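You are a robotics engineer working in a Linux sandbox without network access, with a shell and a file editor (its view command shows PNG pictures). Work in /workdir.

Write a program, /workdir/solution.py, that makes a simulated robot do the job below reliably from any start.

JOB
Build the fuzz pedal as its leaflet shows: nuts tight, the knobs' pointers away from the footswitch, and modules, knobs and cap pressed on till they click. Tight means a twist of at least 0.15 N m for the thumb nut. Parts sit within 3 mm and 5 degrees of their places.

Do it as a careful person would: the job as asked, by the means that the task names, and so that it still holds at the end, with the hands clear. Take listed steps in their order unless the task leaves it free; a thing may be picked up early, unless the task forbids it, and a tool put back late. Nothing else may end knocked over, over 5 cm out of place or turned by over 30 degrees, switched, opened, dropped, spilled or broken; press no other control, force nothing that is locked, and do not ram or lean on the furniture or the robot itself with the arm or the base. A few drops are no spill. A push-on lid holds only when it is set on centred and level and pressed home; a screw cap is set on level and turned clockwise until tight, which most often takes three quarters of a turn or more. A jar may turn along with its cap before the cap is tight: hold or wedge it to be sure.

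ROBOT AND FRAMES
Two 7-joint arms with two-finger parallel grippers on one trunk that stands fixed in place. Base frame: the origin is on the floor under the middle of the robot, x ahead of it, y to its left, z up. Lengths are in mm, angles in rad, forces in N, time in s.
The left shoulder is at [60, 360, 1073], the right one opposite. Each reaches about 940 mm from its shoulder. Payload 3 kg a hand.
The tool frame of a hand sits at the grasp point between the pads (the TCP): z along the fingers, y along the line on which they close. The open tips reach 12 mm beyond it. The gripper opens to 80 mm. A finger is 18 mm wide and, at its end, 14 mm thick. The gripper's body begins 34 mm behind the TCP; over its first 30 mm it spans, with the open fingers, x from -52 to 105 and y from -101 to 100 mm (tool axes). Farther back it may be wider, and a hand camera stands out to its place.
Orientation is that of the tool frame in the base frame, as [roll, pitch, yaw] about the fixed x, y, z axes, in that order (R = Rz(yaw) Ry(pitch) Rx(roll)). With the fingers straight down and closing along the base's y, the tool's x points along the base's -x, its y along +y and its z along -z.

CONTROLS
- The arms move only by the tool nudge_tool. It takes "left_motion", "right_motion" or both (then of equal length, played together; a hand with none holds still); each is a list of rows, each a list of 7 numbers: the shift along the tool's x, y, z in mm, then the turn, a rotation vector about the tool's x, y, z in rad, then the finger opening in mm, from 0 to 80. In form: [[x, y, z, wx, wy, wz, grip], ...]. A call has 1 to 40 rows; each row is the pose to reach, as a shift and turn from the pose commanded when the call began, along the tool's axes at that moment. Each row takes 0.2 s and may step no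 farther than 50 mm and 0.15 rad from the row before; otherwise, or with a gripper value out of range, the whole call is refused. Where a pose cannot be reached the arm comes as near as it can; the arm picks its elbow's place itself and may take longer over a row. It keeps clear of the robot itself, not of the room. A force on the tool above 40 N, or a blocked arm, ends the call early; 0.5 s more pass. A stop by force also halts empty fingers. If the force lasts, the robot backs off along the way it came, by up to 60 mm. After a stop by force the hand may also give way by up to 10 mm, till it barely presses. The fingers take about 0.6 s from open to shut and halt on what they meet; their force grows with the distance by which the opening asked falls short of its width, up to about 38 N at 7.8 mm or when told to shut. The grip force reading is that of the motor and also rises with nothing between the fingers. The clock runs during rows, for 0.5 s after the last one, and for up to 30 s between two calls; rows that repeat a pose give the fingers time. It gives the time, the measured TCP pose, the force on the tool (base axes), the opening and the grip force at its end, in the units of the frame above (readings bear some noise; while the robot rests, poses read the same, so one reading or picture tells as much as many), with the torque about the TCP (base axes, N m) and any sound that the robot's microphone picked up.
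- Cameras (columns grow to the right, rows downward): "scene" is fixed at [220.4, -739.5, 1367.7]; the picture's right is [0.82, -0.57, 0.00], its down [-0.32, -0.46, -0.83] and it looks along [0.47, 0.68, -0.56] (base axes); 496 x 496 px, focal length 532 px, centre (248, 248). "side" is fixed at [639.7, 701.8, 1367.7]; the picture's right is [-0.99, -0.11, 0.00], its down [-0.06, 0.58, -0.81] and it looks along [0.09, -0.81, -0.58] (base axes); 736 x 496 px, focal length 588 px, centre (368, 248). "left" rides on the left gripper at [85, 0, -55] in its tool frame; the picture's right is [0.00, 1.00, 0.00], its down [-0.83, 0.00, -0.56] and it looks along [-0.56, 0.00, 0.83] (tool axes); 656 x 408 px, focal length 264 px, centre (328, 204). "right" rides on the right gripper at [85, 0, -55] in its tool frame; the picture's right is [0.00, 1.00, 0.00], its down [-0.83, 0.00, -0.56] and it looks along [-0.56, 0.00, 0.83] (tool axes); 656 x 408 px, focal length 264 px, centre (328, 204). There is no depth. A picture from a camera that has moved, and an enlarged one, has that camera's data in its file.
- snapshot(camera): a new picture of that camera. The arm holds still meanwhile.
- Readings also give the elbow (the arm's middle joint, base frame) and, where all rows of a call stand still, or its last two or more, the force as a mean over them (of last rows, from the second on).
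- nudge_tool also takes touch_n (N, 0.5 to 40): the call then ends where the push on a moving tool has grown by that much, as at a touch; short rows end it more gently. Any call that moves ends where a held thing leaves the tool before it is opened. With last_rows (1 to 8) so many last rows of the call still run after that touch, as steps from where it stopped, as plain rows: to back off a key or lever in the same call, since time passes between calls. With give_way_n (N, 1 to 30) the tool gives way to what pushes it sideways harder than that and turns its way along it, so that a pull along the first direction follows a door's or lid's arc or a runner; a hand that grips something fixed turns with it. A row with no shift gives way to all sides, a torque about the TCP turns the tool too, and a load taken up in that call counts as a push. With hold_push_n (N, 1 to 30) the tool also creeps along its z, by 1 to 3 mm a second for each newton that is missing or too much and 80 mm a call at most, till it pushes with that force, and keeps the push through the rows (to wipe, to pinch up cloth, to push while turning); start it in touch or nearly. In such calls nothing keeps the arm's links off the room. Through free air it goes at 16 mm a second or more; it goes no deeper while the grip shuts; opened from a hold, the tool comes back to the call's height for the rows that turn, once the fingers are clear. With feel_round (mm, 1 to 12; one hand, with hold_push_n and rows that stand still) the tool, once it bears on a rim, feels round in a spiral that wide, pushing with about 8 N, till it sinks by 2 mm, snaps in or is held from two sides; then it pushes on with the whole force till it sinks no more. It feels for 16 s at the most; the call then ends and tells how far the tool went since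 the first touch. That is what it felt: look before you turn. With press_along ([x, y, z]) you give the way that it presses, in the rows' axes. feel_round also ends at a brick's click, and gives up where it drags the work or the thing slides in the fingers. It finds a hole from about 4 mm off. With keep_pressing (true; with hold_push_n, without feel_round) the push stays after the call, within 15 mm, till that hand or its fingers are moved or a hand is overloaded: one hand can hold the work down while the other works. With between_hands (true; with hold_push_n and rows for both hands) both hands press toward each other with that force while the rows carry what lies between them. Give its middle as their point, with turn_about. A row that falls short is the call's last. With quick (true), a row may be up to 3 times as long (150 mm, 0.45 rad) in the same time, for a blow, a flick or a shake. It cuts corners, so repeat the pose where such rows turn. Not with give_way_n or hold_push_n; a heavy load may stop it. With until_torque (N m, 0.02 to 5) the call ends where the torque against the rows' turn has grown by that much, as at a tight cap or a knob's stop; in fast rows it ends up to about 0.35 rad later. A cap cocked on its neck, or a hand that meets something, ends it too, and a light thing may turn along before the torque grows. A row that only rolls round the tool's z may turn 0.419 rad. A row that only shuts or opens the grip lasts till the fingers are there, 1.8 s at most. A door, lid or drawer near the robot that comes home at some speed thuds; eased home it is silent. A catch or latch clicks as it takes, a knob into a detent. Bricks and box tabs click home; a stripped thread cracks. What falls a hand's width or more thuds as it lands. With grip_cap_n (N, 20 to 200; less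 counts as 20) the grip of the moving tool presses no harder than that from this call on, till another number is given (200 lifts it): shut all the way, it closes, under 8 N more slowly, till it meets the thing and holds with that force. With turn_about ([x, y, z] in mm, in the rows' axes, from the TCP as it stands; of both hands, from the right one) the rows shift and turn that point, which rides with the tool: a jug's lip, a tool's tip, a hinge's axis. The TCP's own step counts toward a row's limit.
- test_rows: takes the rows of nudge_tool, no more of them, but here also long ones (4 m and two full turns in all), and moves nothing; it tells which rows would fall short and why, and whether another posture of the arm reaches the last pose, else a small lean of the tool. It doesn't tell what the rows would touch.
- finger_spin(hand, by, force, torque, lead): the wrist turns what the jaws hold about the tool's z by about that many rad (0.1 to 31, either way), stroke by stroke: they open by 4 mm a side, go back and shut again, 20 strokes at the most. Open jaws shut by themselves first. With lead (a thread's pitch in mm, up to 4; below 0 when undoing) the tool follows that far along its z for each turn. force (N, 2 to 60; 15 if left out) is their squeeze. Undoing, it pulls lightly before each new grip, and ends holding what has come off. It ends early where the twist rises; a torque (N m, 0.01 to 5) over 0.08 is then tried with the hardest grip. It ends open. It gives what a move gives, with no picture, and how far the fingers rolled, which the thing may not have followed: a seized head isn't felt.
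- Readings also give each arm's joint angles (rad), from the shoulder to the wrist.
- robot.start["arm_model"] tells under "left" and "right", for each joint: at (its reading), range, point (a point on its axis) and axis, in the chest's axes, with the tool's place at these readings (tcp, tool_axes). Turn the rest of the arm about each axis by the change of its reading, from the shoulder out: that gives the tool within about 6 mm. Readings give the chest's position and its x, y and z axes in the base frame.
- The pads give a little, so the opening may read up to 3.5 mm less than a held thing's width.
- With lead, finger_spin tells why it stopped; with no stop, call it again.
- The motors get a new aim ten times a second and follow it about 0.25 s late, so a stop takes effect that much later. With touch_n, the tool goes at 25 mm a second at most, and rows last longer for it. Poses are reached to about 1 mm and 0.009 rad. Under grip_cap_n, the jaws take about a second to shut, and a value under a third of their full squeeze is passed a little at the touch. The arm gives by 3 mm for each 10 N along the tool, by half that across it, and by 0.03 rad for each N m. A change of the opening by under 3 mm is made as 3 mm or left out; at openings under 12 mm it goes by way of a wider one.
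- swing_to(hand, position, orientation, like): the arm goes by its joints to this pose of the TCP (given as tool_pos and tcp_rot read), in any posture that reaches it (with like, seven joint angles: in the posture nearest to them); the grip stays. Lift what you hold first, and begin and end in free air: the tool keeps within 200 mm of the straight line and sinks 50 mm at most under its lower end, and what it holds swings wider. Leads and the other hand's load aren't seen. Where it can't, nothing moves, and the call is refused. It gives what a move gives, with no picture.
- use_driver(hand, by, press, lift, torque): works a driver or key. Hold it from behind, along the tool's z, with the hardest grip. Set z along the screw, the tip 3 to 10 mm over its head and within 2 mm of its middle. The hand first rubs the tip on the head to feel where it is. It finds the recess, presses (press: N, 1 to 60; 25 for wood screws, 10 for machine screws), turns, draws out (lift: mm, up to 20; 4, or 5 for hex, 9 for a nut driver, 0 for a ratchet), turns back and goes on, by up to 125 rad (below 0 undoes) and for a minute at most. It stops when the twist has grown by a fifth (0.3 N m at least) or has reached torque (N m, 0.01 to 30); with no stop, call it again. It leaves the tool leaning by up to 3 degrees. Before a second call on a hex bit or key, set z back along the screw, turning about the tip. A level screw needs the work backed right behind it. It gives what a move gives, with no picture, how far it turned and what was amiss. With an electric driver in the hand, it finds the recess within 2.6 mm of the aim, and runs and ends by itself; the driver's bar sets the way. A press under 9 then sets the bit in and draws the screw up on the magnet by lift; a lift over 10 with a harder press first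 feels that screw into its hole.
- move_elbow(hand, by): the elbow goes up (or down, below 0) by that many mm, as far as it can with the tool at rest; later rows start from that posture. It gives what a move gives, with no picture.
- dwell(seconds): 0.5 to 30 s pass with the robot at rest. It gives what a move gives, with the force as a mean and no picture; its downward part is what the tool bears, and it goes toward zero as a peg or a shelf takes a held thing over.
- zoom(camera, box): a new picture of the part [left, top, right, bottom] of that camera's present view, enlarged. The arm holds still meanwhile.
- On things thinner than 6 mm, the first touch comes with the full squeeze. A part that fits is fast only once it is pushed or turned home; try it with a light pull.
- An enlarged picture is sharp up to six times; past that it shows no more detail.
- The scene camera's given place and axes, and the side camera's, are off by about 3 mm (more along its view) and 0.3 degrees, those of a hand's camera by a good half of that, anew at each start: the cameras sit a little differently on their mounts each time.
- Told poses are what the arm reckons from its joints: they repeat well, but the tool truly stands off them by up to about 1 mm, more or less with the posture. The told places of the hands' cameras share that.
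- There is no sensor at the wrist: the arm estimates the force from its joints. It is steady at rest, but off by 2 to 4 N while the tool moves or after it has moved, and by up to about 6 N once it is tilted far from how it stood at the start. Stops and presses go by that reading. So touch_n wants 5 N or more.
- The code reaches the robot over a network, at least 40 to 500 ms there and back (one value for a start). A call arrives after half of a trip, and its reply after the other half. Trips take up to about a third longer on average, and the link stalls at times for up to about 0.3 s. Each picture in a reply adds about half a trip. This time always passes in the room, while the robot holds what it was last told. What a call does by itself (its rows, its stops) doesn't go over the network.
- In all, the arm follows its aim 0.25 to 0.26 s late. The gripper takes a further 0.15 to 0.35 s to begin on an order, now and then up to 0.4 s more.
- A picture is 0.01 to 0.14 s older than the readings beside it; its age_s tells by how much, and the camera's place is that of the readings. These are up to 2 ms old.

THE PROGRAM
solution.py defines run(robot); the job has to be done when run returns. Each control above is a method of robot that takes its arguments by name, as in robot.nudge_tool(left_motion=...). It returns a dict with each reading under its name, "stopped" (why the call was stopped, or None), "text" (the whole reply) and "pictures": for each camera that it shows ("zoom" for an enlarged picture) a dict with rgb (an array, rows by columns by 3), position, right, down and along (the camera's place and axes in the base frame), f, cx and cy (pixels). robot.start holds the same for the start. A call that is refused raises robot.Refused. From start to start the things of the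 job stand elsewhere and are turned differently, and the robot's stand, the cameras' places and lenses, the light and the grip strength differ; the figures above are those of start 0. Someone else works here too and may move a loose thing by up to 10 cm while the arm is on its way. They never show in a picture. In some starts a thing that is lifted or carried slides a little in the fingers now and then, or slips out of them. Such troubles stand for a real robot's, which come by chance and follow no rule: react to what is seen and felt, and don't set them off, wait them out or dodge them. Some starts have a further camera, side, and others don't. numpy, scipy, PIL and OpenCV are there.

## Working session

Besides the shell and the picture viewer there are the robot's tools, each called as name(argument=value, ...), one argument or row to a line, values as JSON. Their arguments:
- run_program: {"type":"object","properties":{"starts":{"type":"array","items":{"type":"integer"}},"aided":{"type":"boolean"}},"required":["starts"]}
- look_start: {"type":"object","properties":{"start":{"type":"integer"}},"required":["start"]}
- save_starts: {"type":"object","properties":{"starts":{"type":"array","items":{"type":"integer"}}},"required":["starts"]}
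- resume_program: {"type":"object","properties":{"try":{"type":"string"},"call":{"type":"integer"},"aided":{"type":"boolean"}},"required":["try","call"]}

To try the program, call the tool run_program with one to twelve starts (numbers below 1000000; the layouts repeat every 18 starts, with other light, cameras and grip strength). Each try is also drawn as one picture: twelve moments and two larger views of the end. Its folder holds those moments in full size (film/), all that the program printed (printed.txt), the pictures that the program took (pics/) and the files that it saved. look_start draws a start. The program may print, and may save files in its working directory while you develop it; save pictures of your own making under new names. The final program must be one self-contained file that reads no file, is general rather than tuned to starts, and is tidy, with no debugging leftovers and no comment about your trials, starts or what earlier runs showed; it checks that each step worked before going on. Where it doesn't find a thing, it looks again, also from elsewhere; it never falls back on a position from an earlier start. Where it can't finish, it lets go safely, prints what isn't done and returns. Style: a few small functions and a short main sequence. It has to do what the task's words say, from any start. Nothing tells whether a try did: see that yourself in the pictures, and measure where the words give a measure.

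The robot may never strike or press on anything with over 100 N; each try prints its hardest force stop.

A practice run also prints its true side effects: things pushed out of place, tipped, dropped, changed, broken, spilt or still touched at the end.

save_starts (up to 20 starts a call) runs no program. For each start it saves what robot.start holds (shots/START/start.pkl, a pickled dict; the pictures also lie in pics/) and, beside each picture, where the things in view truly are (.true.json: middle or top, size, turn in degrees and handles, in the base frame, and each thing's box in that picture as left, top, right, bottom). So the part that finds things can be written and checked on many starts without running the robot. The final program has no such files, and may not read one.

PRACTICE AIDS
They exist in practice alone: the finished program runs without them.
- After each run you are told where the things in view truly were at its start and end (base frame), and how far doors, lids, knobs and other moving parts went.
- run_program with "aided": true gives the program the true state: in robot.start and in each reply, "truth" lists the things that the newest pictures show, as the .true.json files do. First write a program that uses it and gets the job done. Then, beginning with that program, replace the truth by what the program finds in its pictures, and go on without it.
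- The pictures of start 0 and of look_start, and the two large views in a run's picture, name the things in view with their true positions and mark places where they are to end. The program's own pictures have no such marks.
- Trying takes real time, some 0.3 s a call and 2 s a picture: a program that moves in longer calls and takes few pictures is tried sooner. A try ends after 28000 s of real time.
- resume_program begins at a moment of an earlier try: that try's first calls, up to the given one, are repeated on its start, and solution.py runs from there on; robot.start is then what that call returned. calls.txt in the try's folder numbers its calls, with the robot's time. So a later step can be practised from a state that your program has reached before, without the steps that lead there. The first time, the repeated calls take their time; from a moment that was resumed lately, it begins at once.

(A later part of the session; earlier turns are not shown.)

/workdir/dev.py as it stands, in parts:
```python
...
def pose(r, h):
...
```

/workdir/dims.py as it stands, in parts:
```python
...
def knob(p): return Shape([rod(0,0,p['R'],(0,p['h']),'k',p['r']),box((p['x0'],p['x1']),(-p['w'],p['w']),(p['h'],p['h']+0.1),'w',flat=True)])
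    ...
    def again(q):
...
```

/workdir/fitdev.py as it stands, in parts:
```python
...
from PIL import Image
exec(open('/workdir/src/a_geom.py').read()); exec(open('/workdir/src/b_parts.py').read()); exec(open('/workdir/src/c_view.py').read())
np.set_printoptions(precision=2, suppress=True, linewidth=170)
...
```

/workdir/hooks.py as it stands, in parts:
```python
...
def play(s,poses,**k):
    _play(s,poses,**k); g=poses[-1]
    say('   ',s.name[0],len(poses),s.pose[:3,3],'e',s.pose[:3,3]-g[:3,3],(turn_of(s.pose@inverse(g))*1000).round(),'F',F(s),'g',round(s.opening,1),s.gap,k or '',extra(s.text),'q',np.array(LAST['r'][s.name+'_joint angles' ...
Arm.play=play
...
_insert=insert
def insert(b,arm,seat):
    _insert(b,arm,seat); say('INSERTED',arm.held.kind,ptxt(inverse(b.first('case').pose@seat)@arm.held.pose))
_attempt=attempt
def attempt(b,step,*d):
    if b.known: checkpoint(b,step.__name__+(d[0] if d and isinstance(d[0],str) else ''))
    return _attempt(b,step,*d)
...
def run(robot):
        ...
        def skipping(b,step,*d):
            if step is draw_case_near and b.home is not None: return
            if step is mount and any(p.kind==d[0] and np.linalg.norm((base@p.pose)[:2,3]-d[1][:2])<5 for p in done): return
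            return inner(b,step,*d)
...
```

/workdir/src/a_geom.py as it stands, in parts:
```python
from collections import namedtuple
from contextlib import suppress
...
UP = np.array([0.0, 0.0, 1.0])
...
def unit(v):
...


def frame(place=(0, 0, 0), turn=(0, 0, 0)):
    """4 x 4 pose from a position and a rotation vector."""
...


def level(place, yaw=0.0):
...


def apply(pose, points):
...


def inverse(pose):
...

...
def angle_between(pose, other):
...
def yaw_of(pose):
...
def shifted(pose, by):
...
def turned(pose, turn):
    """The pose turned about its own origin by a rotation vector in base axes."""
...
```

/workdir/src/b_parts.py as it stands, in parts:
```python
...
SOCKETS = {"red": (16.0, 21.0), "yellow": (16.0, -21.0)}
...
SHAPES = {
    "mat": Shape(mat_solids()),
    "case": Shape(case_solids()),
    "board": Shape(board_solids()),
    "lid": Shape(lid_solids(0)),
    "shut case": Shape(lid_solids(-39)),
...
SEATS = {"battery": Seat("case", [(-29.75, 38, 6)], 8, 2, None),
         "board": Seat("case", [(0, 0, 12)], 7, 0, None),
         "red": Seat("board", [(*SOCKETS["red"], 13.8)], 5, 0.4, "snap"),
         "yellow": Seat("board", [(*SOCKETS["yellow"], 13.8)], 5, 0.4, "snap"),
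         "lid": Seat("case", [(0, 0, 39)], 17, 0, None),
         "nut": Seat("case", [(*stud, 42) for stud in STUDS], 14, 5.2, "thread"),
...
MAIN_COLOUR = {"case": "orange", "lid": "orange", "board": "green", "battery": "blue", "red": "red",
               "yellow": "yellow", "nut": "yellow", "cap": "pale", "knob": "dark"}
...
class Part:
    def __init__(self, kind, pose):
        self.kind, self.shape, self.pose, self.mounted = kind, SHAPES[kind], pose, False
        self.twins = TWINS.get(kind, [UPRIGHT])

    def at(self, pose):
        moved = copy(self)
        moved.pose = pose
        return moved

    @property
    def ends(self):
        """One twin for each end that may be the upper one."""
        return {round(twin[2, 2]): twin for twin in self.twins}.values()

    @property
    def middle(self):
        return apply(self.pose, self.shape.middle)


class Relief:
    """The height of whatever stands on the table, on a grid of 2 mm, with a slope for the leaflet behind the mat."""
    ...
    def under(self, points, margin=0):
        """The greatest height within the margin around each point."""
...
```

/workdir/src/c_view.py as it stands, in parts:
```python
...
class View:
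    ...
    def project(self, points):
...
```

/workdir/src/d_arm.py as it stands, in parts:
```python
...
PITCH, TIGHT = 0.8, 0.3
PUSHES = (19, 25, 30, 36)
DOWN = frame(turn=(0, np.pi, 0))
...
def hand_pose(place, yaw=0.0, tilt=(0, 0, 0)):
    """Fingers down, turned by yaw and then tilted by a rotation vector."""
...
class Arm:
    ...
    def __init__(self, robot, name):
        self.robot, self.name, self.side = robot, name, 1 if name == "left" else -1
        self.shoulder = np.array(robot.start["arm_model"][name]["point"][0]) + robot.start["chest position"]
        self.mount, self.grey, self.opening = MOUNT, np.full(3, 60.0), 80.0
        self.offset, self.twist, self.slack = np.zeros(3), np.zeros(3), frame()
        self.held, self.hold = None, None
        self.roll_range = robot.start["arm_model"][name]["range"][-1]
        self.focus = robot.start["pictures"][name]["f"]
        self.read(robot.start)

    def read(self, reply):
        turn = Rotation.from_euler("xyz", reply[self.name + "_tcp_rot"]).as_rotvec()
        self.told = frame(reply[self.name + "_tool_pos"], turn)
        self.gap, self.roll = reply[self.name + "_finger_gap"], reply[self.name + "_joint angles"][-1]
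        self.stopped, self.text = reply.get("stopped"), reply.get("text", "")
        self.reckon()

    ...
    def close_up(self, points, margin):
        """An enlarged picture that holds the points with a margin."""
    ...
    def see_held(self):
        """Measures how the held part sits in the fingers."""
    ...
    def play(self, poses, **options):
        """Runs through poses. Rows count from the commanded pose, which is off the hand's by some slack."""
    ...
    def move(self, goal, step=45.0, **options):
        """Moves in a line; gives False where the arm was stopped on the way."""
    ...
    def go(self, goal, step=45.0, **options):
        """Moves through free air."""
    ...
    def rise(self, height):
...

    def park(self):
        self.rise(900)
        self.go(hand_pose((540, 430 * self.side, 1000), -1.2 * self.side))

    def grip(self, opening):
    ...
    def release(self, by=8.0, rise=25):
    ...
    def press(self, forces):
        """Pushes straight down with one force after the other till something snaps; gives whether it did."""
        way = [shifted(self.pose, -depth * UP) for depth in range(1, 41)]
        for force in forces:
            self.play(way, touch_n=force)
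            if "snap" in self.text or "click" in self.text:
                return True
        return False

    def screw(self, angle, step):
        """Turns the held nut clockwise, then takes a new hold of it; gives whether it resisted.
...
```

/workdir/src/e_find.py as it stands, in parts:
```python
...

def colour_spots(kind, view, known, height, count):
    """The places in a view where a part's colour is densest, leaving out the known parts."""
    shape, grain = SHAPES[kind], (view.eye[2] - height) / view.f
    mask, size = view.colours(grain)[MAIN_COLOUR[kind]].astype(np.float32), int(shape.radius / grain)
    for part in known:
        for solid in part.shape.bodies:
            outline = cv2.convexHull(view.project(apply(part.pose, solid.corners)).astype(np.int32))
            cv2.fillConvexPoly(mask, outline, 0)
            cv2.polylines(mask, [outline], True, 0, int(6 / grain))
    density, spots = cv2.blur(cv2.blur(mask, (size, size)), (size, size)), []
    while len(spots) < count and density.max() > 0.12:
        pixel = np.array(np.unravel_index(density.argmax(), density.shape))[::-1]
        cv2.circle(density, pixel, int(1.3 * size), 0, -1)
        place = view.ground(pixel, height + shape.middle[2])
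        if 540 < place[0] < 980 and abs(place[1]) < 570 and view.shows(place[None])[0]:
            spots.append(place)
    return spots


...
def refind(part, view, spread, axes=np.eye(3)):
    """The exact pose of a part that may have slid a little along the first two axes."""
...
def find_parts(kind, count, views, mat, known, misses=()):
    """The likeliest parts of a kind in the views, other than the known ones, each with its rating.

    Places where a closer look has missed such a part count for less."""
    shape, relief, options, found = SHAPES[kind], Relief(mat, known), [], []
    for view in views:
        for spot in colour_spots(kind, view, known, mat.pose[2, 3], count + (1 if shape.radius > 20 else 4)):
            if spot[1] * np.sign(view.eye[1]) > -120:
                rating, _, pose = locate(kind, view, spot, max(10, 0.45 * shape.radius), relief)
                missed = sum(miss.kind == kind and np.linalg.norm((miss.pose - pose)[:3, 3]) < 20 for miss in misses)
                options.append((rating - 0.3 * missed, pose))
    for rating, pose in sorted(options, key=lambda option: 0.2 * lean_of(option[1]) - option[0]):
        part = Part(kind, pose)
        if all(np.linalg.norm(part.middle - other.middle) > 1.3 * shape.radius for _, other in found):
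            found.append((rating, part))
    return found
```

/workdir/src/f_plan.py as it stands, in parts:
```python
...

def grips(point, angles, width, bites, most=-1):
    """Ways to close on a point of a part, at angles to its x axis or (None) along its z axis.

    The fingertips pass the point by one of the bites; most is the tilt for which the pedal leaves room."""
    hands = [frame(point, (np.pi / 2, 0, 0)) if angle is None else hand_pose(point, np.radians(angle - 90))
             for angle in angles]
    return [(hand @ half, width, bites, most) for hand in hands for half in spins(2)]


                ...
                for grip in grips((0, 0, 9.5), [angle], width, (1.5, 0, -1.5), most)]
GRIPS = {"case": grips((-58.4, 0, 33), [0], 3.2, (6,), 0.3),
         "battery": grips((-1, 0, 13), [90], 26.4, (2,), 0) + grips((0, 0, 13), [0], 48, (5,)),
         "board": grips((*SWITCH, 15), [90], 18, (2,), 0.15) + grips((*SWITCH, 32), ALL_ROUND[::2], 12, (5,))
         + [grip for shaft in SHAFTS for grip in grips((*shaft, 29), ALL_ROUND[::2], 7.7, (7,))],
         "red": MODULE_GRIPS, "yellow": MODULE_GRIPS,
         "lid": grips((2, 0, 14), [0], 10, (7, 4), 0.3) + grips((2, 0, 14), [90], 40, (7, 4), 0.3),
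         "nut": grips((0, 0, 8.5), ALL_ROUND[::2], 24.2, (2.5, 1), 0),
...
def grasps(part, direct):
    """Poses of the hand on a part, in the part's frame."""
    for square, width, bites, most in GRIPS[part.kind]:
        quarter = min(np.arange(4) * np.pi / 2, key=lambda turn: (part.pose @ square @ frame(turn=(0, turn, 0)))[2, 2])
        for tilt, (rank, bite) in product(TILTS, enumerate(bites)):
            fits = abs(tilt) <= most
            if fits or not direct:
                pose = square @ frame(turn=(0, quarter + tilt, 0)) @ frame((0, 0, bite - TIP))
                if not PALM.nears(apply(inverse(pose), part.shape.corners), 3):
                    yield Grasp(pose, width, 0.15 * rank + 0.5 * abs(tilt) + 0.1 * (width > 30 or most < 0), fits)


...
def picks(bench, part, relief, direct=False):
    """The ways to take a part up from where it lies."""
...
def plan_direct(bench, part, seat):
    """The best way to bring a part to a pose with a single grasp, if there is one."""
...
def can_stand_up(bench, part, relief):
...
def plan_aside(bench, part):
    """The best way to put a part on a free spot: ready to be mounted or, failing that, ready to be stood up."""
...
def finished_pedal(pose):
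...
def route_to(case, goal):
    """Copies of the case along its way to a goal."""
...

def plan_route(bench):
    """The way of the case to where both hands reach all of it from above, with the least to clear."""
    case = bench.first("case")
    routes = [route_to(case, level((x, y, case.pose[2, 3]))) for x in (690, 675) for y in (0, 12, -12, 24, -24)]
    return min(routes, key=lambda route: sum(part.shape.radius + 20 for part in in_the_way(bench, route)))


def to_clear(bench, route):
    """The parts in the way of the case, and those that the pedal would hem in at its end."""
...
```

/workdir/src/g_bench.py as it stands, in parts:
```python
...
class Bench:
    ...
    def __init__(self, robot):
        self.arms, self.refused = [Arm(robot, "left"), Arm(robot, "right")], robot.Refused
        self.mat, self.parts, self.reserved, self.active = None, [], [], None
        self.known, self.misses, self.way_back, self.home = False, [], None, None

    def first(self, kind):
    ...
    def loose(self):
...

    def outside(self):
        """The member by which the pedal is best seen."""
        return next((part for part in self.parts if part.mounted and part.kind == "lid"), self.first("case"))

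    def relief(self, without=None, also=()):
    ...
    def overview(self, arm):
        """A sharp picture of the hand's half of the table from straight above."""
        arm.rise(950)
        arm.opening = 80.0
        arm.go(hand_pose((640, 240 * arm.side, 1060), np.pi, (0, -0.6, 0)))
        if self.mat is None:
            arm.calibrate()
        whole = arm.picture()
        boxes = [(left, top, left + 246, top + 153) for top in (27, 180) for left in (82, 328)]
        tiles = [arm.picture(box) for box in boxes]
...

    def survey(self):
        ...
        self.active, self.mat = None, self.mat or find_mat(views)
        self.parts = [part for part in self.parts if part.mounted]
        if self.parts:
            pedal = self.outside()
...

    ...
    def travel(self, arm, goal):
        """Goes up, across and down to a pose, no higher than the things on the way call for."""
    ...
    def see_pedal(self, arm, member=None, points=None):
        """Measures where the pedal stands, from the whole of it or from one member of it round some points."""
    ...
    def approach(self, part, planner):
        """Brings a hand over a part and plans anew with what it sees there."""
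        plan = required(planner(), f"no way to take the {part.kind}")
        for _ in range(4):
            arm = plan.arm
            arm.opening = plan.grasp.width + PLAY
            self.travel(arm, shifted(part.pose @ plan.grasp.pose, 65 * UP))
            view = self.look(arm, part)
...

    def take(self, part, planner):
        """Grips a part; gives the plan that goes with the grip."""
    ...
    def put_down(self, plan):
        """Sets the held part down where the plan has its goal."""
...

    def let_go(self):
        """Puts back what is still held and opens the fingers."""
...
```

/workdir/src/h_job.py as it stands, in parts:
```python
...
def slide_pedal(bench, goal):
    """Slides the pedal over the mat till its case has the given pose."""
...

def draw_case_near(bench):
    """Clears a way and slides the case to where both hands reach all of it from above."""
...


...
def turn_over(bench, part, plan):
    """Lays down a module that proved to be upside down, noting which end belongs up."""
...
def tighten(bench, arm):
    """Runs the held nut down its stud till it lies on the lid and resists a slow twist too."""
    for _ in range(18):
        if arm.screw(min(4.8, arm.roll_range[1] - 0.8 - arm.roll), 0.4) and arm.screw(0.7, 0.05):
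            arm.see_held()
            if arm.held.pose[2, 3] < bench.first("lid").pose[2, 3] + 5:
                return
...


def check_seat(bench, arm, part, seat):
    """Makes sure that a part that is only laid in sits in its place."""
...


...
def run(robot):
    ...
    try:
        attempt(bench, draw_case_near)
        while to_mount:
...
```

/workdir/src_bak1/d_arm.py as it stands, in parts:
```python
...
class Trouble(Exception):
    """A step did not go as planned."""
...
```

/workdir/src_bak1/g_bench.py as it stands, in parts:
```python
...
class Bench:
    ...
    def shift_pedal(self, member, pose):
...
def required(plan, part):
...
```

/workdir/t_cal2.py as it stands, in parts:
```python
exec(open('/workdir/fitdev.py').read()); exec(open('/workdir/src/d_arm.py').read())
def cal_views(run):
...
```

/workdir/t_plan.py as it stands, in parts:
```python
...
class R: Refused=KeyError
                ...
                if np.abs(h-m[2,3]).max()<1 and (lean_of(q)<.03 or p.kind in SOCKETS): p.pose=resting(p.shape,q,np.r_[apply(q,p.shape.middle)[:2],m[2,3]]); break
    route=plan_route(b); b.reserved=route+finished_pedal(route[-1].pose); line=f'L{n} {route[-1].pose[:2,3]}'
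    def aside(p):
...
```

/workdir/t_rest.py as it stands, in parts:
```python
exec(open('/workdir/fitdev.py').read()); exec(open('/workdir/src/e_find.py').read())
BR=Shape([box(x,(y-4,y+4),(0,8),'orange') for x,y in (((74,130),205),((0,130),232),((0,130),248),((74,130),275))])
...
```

```bash
cd /workdir; cp -r src src_bak2; cat > /tmp/ed.py <<'EOF'
def sub(f,a,b):
    p='/workdir/src/'+f; s=open(p).read(); assert s.count(a)==1,(f,a,s.count(a)); open(p,'w').write(s.replace(a,b))
EOF
python3 - <<'EOF'
exec(open('/tmp/ed.py').read())
# shape as a property
sub('b_parts.py','''        self.kind, self.shape, self.pose, self.mounted = kind, SHAPES[kind], pose, False
''','''        self.kind, self.pose, self.mounted = kind, pose, False
''')
sub('b_parts.py','''    @property
    def ends(self):''','''    @property
    def shape(self):
        return SHAPES["shut case" if self.kind == "lid" and self.mounted else self.kind]

    @property
    def ends(self):''')
# posture
sub('d_arm.py','PUSHES = (19, 25, 30, 36)','PUSHES = (24, 30, 36, 40)\nEASY_POSTURE = [0, 0.2, 0, 2.1, 0, 0.9]')
sub('d_arm.py','''        self.gap, self.roll = reply[self.name + "_finger_gap"], reply[self.name + "_joint angles"][-1]
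''','''        self.gap, joints = reply[self.name + "_finger_gap"], reply[self.name + "_joint angles"]
        self.roll, self.elbow_drift = joints[-1], abs(joints[2])
''')
sub('d_arm.py','''    def park(self):
        self.rise(900)
        self.go(hand_pose((540, 430 * self.side, 1000), -1.2 * self.side))
''','''    def withdraw(self, goal):
        """Goes to a pose high over the table, and into an easy posture there if the elbow has drifted aside."""
        self.rise(goal[2, 3] - 100)
        self.move(goal)
        if self.elbow_drift > 0.7 or np.linalg.norm((self.pose - goal)[:3, 3]) > 12:
            angles = Rotation.from_matrix(goal[:3, :3]).as_euler("xyz").tolist()
            self.read(self.robot.swing_to(hand=self.name, position=goal[:3, 3].tolist(), orientation=angles,
                                          like=EASY_POSTURE + [self.roll]))
            self.slack = frame()

    def park(self):
        self.withdraw(hand_pose((540, 430 * self.side, 1000), -1.2 * self.side))
''')
sub('g_bench.py','''        arm.rise(950)
        arm.opening = 80.0
        arm.go(hand_pose((640, 240 * arm.side, 1060), np.pi, (0, -0.6, 0)))
''','''        arm.rise(900)
        arm.opening = 80.0
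        arm.withdraw(hand_pose((640, 240 * arm.side, 1060), np.pi, (0, -0.6, 0)))
''')
sub('g_bench.py','''        plan = required(planner(), f"no way to take the {part.kind}")
        for _ in range(4):
''','''        plan = required(planner(), f"no way to take the {part.kind}")
        if plan.arm.elbow_drift > 0.9:
            plan.arm.park()
        for _ in range(4):
''')
sub('g_bench.py','''self.known, self.misses, self.way_back, self.home = False, [], None, None
''','''self.known, self.misses, self.way_back, self.home, self.unchecked = False, [], None, None, None
''')
sub('g_bench.py','''    def outside(self):''','''    def pedal(self):
        return [part for part in self.parts if part.mounted]

    def outside(self):''')
sub('g_bench.py','''next((part for part in self.parts if part.mounted and part.kind == "lid"), self.first("case"))''','''next((part for part in self.pedal() if part.kind == "lid"), self.first("case"))''')
sub('g_bench.py','''        self.parts = [part for part in self.parts if part.mounted]
''','''        self.parts = self.pedal()
''')
sub('g_bench.py','''    def let_go(self):''','''    def move_aside(self, part):
        """Puts a part on a free spot, if there is a way; gives whether there was."""
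        if not plan_aside(self, part):
            return False
        self.put_down(self.take(part, lambda: plan_aside(self, part)))
        return True

    def let_go(self):''')
# lenient search
sub('e_find.py','''def colour_spots(kind, view, known, height, count):
    """The places in a view where a part's colour is densest, leaving out the known parts."""
''','''def colour_spots(kind, view, known, height, count, atop):
    """The places in a view where a part's colour is densest.

    The known parts are left out or, to find what lies atop them, only their solids that could pass for it."""
''')
sub('e_find.py','''        for solid in part.shape.bodies:
            outline = cv2.convexHull(view.project(apply(part.pose, solid.corners)).astype(np.int32))
            cv2.fillConvexPoly(mask, outline, 0)
            cv2.polylines(mask, [outline], True, 0, int(6 / grain))
''','''        for solid in part.shape.bodies:
            if not atop or solid.colour in (None, MAIN_COLOUR[kind]):
                outline = cv2.convexHull(view.project(apply(part.pose, solid.corners)).astype(np.int32))
                cv2.fillConvexPoly(mask, outline, 0)
                cv2.polylines(mask, [outline], True, 0, int((2 if atop else 6) / grain))
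''')
sub('e_find.py','''    for view in views:
        for spot in colour_spots(kind, view, known, mat.pose[2, 3], count + (1 if shape.radius > 20 else 4)):
            if spot[1] * np.sign(view.eye[1]) > -120:
''','''    for atop, view in product({False, any(part.mounted for part in known)}, views):
        for spot in colour_spots(kind, view, known, mat.pose[2, 3], count + (1 if shape.radius > 20 else 4), atop):
            if spot[1] * np.sign(view.eye[1]) > -120 and (not atop or relief.under(spot, 12) > mat.pose[2, 3] + 1):
''')
sub('e_find.py','''options.append((rating - 0.3 * missed, pose))''','''options.append((rating - 0.3 * missed - 0.2 * atop, pose))''')
# grips with an explicit extra cost
sub('f_plan.py','''def grips(point, angles, width, bites, most=-1):''','''def grips(point, angles, width, bites, most=-1, cost=0.0):''')
sub('f_plan.py','''    return [(hand @ half, width, bites, most) for''','''    return [(hand @ half, width, bites, most, cost + 0.1 * (most < 0)) for''')
sub('f_plan.py','''GRIPS = {"case": grips((-58.4, 0, 33), [0], 3.2, (6,), 0.3),''','''GRIPS = {"case": grips((-58.4, 0, 33), [0], 3.2, (6,), 0.3) + grips((-58.4, -32, 33), [0], 3.2, (6,), 0.3, 0.4),''')
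sub('f_plan.py','''[90], 40, (7, 4), 0.3),''','''[90], 40, (7, 4), 0.3, 0.1),''')
sub('f_plan.py','''    for square, width, bites, most in GRIPS''','''    for square, width, bites, most, cost in GRIPS''')
sub('f_plan.py','''0.15 * rank + 0.5 * abs(tilt) + 0.1 * (width > 30 or most < 0), fits)''','''cost + 0.15 * rank + 0.5 * abs(tilt), fits)''')
sub('f_plan.py','''def plan_route(bench):
    """The way of the case to where both hands reach all of it from above, with the least to clear."""
    case = bench.first("case")
    routes = [route_to(case, level((x, y, case.pose[2, 3]))) for x in (690, 675) for y in (0, 12, -12, 24, -24)]
''','''def plan_route(bench, goals):
    """The way of the case to that one of the goals for which there is the least to clear."""
    routes = [route_to(bench.first("case"), goal) for goal in goals]
''')
s=open('/workdir/src/h_job.py').read()
a=s.index('def draw_case_near'); b=s.index('def insert(')
s=s[:a]+'''def shift_pedal(bench, goals):
    """Clears a way and slides the pedal to one of the goals."""
    route = plan_route(bench, goals)
    bench.reserved = route + finished_pedal(route[-1].pose)
    for part in to_clear(bench, route):
        bench.move_aside(part)
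    slide_pedal(bench, route[-1].pose)
    bench.reserved = finished_pedal(bench.first("case").pose)


def draw_pedal_near(bench):
    """Brings the pedal to where both hands reach all of it from above, unless it stands there."""
    place = bench.first("case").pose[:3, 3]
    goals = [level((x, y, place[2])) for x in (690, 675) for y in (0, 12, -12, 24, -24)]
    if min(np.linalg.norm(goal[:3, 3] - place) for goal in goals) > 20:
        shift_pedal(bench, goals)


def set_free(bench, part):
    """Moves away what hems a part in: the nearest loose thing that can be taken, or else the pedal."""
    case = bench.first("case")
    if can_stand_up(bench, part, Relief(bench.mat, bench.pedal())):
        others = sorted(bench.loose(), key=lambda other: np.linalg.norm(other.middle - part.middle))
        bench.reserved = finished_pedal(case.pose) + [Part("case", level(part.middle))]
        required(any(bench.move_aside(other) for other in others[1:4]), f"no way to take the {part.kind}")
        bench.reserved.pop()
    else:
        away = 60 * unit((case.middle - part.middle) * (1, 1, 0))
        required(bench.relief(part).under(part.middle) < case.pose[2, 3] + 4, f"no way to take the {part.kind}")
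        shift_pedal(bench, [shifted(case.pose, apply(frame(turn=turn * UP), away)) for turn in (0, 0.5, -0.5)])


def fetch(bench, kind, place):
    """Takes up a part for a place in the pedal, after standing it up or moving it into the open if need be."""
    def direct(part):
        return plan_direct(bench, part, bench.first("case").pose @ level(place))

    parts = required([part for part in bench.loose() if part.kind == kind], f"no {kind} is in sight")
    part = min(parts, key=lambda part: getattr(direct(part), "cost", np.inf))
    for _ in range(6):
        draw_pedal_near(bench)
        if not (direct(part) or plan_aside(bench, part)):
            set_free(bench, part)
            continue
        plan = bench.take(part, lambda: direct(part) or plan_aside(bench, part))
        if plan.final:
            return part, plan
        bench.put_down(plan)
    raise Trouble(f"the {kind} cannot be taken as it has to be held")


'''+s[b:]
a=s.index('def check_seat'); b=s.index('def attempt(')
s=s[:a]+'''def put_in(bench, kind, place):
    """Puts a part in its place in the pedal and makes it fast; gives the part and how it was held."""
    fixing = SEATS[kind].fixing
    for _ in range(3):
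        part, plan = fetch(bench, kind, place)
        arm, seat = plan.arm, inverse(bench.first("case").pose) @ plan.goal
        insert(bench, arm, seat)
        if fixing == "thread":
            tighten(bench, arm)
        if fixing != "snap" or arm.press(PUSHES[:2] if len(part.ends) > 1 else PUSHES):
            arm.release(4, rise=45)
            part.pose, part.mounted = bench.first("case").pose @ seat, True
            return part, plan
        required(kind in SOCKETS, f"the {kind} does not click")
        turn_over(bench, part, plan)
    raise Trouble(f"the {kind} does not click")


def seen_in_place(bench, part, plan):
    """The pose in which a mounted part is seen from above."""
    bench.travel(plan.arm, shifted(part.pose @ plan.grasp.pose, 45 * UP))
    bench.see_pedal(plan.arm, None if part.kind == "knob" else bench.first("case"))
    return refind(part, bench.close_up(plan.arm, part, 8), [2, 2, 2, 0.03, 0.03, 0.08])


def aim(bench, knob, plan):
    """Twists a knob on its shaft till it is seen to point away from the footswitch."""
    for _ in range(4):
        seen = seen_in_place(bench, knob, plan)
        twist = yaw_of(knob.pose @ inverse(seen))
        if abs(twist) < 0.03:
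            return
        plan.arm.go(turned(knob.pose @ plan.grasp.pose, -twist * UP), 4, touch_n=8)
        plan.arm.grip(0)
        plan.arm.go(turned(plan.arm.pose, twist * UP))
        plan.arm.release(4, rise=45)
    required(abs(twist) < 0.07, "a knob does not point the right way")


def check_seat(bench, part, plan):
    """Makes sure that a part that is only laid in sits in its place."""
    seen = part.at(seen_in_place(bench, part, plan))
    if np.linalg.norm(seen.middle - part.middle) > 2.8 or angle_between(seen.pose, part.pose) > 0.06:
        part.mounted, bench.unchecked = False, None
        raise Trouble(f"the {part.kind} does not sit in its place")


def mount(bench, kind, place):
    """Mounts a part and looks it over; after trouble in the looking, only that is done again."""
    bench.unchecked = bench.unchecked or put_in(bench, kind, place)
    if kind == "knob":
        aim(bench, *bench.unchecked)
    elif not SEATS[kind].fixing:
        check_seat(bench, *bench.unchecked)
    bench.unchecked = None


'''+s[b:]
s=s.replace('attempt(bench, draw_case_near)','attempt(bench, draw_pedal_near)')
open('/workdir/src/h_job.py','w').write(s)
EOF
sed -i 's/draw_case_near/draw_pedal_near/' hooks.py
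sed -i 's/route=plan_route(b);/route=plan_route(b,[level((x,y,case.pose[2,3])) for x in (690,675) for y in (0,12,-12,24,-24)]);/' t_plan.py
python3 t_plan.py 0 8 9 | cut -c1-250; cat fitdev.py | head -40
```

```text
L0 [690.   0.] >yellow(r 0.42 d72) >cap(l 0.00 d79) >red(l 0.42 d42) | case r >board(l 0.08 d143) lid:1.0 2s
L8 [690.  12.] >red(r 0.42 d71) >yellow(r 0.00 d137 SHIFT) >cap(l 0.00 d94) | case l >yellow(r 0.42 d84) >nut(l 0.15 d96) 3s
L9 [690. -12.] >red(l 0.42 d161) >yellow(r 0.00 d17 SHIFT) | case r >yellow(r 0.42 d73) >knob(r 0.42 d37) >cap(l 0.30 d147) 2s
import pickle, sys
from PIL import Image
exec(open('/workdir/src/a_geom.py').read()); exec(open('/workdir/src/b_parts.py').read()); exec(open('/workdir/src/c_view.py').read())
np.set_printoptions(precision=2, suppress=True, linewidth=170)
_a=np.radians(34.25)
MOUNT=np.eye(4); MOUNT[:3,:3]=np.array([[0,1,0],[-np.cos(_a),0,-np.sin(_a)],[-np.sin(_a),0,np.cos(_a)]]).T; MOUNT[:3,3]=[85,0,-55]
def campose(c):
    T=np.eye(4); T[:3,:3]=Rotation.from_matrix(np.array([c['right'],c['down'],c['along']]).T).as_matrix(); T[:3,3]=c['position']; return T
def draw(view,items,k=1.5):
    im=cv2.resize(view.rgb,None,fx=k,fy=k,interpolation=cv2.INTER_CUBIC)
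    for shape,pose in items:
        _,px,n,sharp=view.contours(shape,pose,2/view.scale(pose[:3,3]))
        for p,s in zip(px,sharp):
            cv2.circle(im,tuple(int(round(x)) for x in ((p+0.5)*k-0.5)*16),16,(0,255,255) if s else (255,0,255),-1,cv2.LINE_AA,4)
    return im
def sheet(out,ims,cols):
    h=max(i.shape[0] for i in ims); w=max(i.shape[1] for i in ims); rows=(len(ims)+cols-1)//cols
    M=np.zeros((h*rows,w*cols,3),np.uint8)
    for i,im in enumerate(ims): M[i//cols*h:i//cols*h+im.shape[0],i%cols*w:i%cols*w+im.shape[1]]=im
    Image.fromarray(M).save(out)
def load(s,name,run='007'):
    return [c for c in pickle.load(open(f'/workdir/runs/{run}_start{s}/data.pkl','rb')) if c['name']==name]
def survey(n):
    D=pickle.load(open(f'/workdir/runs/{"009" if n<9 else "010"}_start{n+18}/data.pkl','rb'))
    for c in D: c['rgb']=cv2.imdecode(c['rgb'],1)
    return D
import json, glob
KIND={'nine volt battery':'battery','circuit board':'board','pedal lid':'lid','red clipping module':'red','yellow clipping module':'yellow','thumb nut':'nut','pedal knob':'knob','footswitch cap':'cap','pedal board':'mat','pedal case':'case'}
def truth(n):
    out=[]
    for f in sorted(glob.glob(f'/workdir/shots/{n}/pics/*.true.json')):
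        for t in json.load(open(f))['things']:
            k=KIND.get(t['name'])
            if k and not any(o['kind']==k and np.linalg.norm(np.subtract(o['centre'],t['centre']))<3 for o in out): out.append(dict(t,kind=k))
    return out

def mkview(c,grey=np.array([60.,60,48]),pose=None): return View(c['rgb'],c['f'],(c['cx']-.5,c['cy']-.5),campose(c) if pose is None else pose,grey)
def stitched(n):
    D=survey(n); out=[]
    for h in ('left','right'):
```

```bash
cd /workdir; python3 - <<'EOF'
exec(open('/tmp/ed.py').read())
sub('b_parts.py','''        self.kind, self.pose, self.mounted = kind, pose, False
''','''        self.kind, self.shape, self.pose, self.mounted = kind, SHAPES[kind], pose, False
''')
sub('b_parts.py','''    @property
    def shape(self):
        return SHAPES["shut case" if self.kind == "lid" and self.mounted else self.kind]

''','')
sub('h_job.py','''        check_seat(bench, *bench.unchecked)
    bench.unchecked = None
''','''        check_seat(bench, *bench.unchecked)
    if kind == "lid":
        bench.first("lid").shape = SHAPES["shut case"]
    bench.unchecked = None
''')
sub('h_job.py','''    if can_stand_up(bench, part, Relief(bench.mat, bench.pedal())):
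''','''    if any(picks(bench, part, Relief(bench.mat, bench.pedal()))):
''')
sub('h_job.py','''        required(bench.relief(part).under(part.middle) < case.pose[2, 3] + 4, f"no way to take the {part.kind}")
''','''        beside = bench.relief(part).under(part.middle) < case.pose[2, 3] + 4
        required(beside and any(picks(bench, part, Relief(bench.mat, []))), f"no way to take the {part.kind}")
''')
sub('h_job.py','''    for _ in range(18):
        if arm.screw(min(4.8, arm.roll_range[1] - 0.8 - arm.roll), 0.4) and arm.screw(0.7, 0.05):
            arm.see_held()
''','''    arm.held.mounted = True
    for _ in range(18):
        if arm.screw(min(4.8, arm.roll_range[1] - 0.8 - arm.roll), 0.4) and arm.screw(0.7, 0.05):
            with suppress(Trouble):
                arm.see_held()
''')
sub('d_arm.py','''        self.held, self.hold = None, None
''','''        self.held, self.hold, self.clicked = None, None, False
''')
sub('d_arm.py','''        self.stopped, self.text = reply.get("stopped"), reply.get("text", "")
''','''        self.stopped = reply.get("stopped")
        self.clicked |= bool(re.search("heard.*(snap|click)", reply.get("text", "")))
''')
sub('d_arm.py','''        """Pushes straight down with one force after the other till something snaps; gives whether it did."""
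        way = [shifted(self.pose, -depth * UP) for depth in range(1, 41)]
        for force in forces:
            self.play(way, touch_n=force)
            if "snap" in self.text or "click" in self.text:
                return True
        return False
''','''        """Pushes straight down with one force after the other till the held part clicks; gives whether it has."""
        way = [shifted(self.pose, -depth * UP) for depth in range(1, 41)]
        for force in forces:
            if not self.clicked:
                self.play(way, touch_n=force)
        return self.clicked
''')
sub('g_bench.py','''        arm.grip(0)
        required(-4''','''        arm.grip(0)
        arm.clicked = False
        required(-4''')
sub('a_geom.py','from collections import namedtuple','import re\nfrom collections import namedtuple')
EOF
sed -i "s/extra(s.text)/extra(LAST['r'].get('text',''))/g" hooks.py
grep -h -o "heard: [a-z ,;]*" runs/032*/log.txt | sort | uniq -c
echo "exec(open('/workdir/lib.py').read()); exec(open('/workdir/hooks.py').read())" > solution.py; python3 -c "exec(open('solution.py').read())"; rm -f cp/*; df -h . | tail -1; du -sh runs
```

```text
     15 heard: snap 
/dev/vda        252G  2.9G   79G   4% /
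1.1G	runs
```

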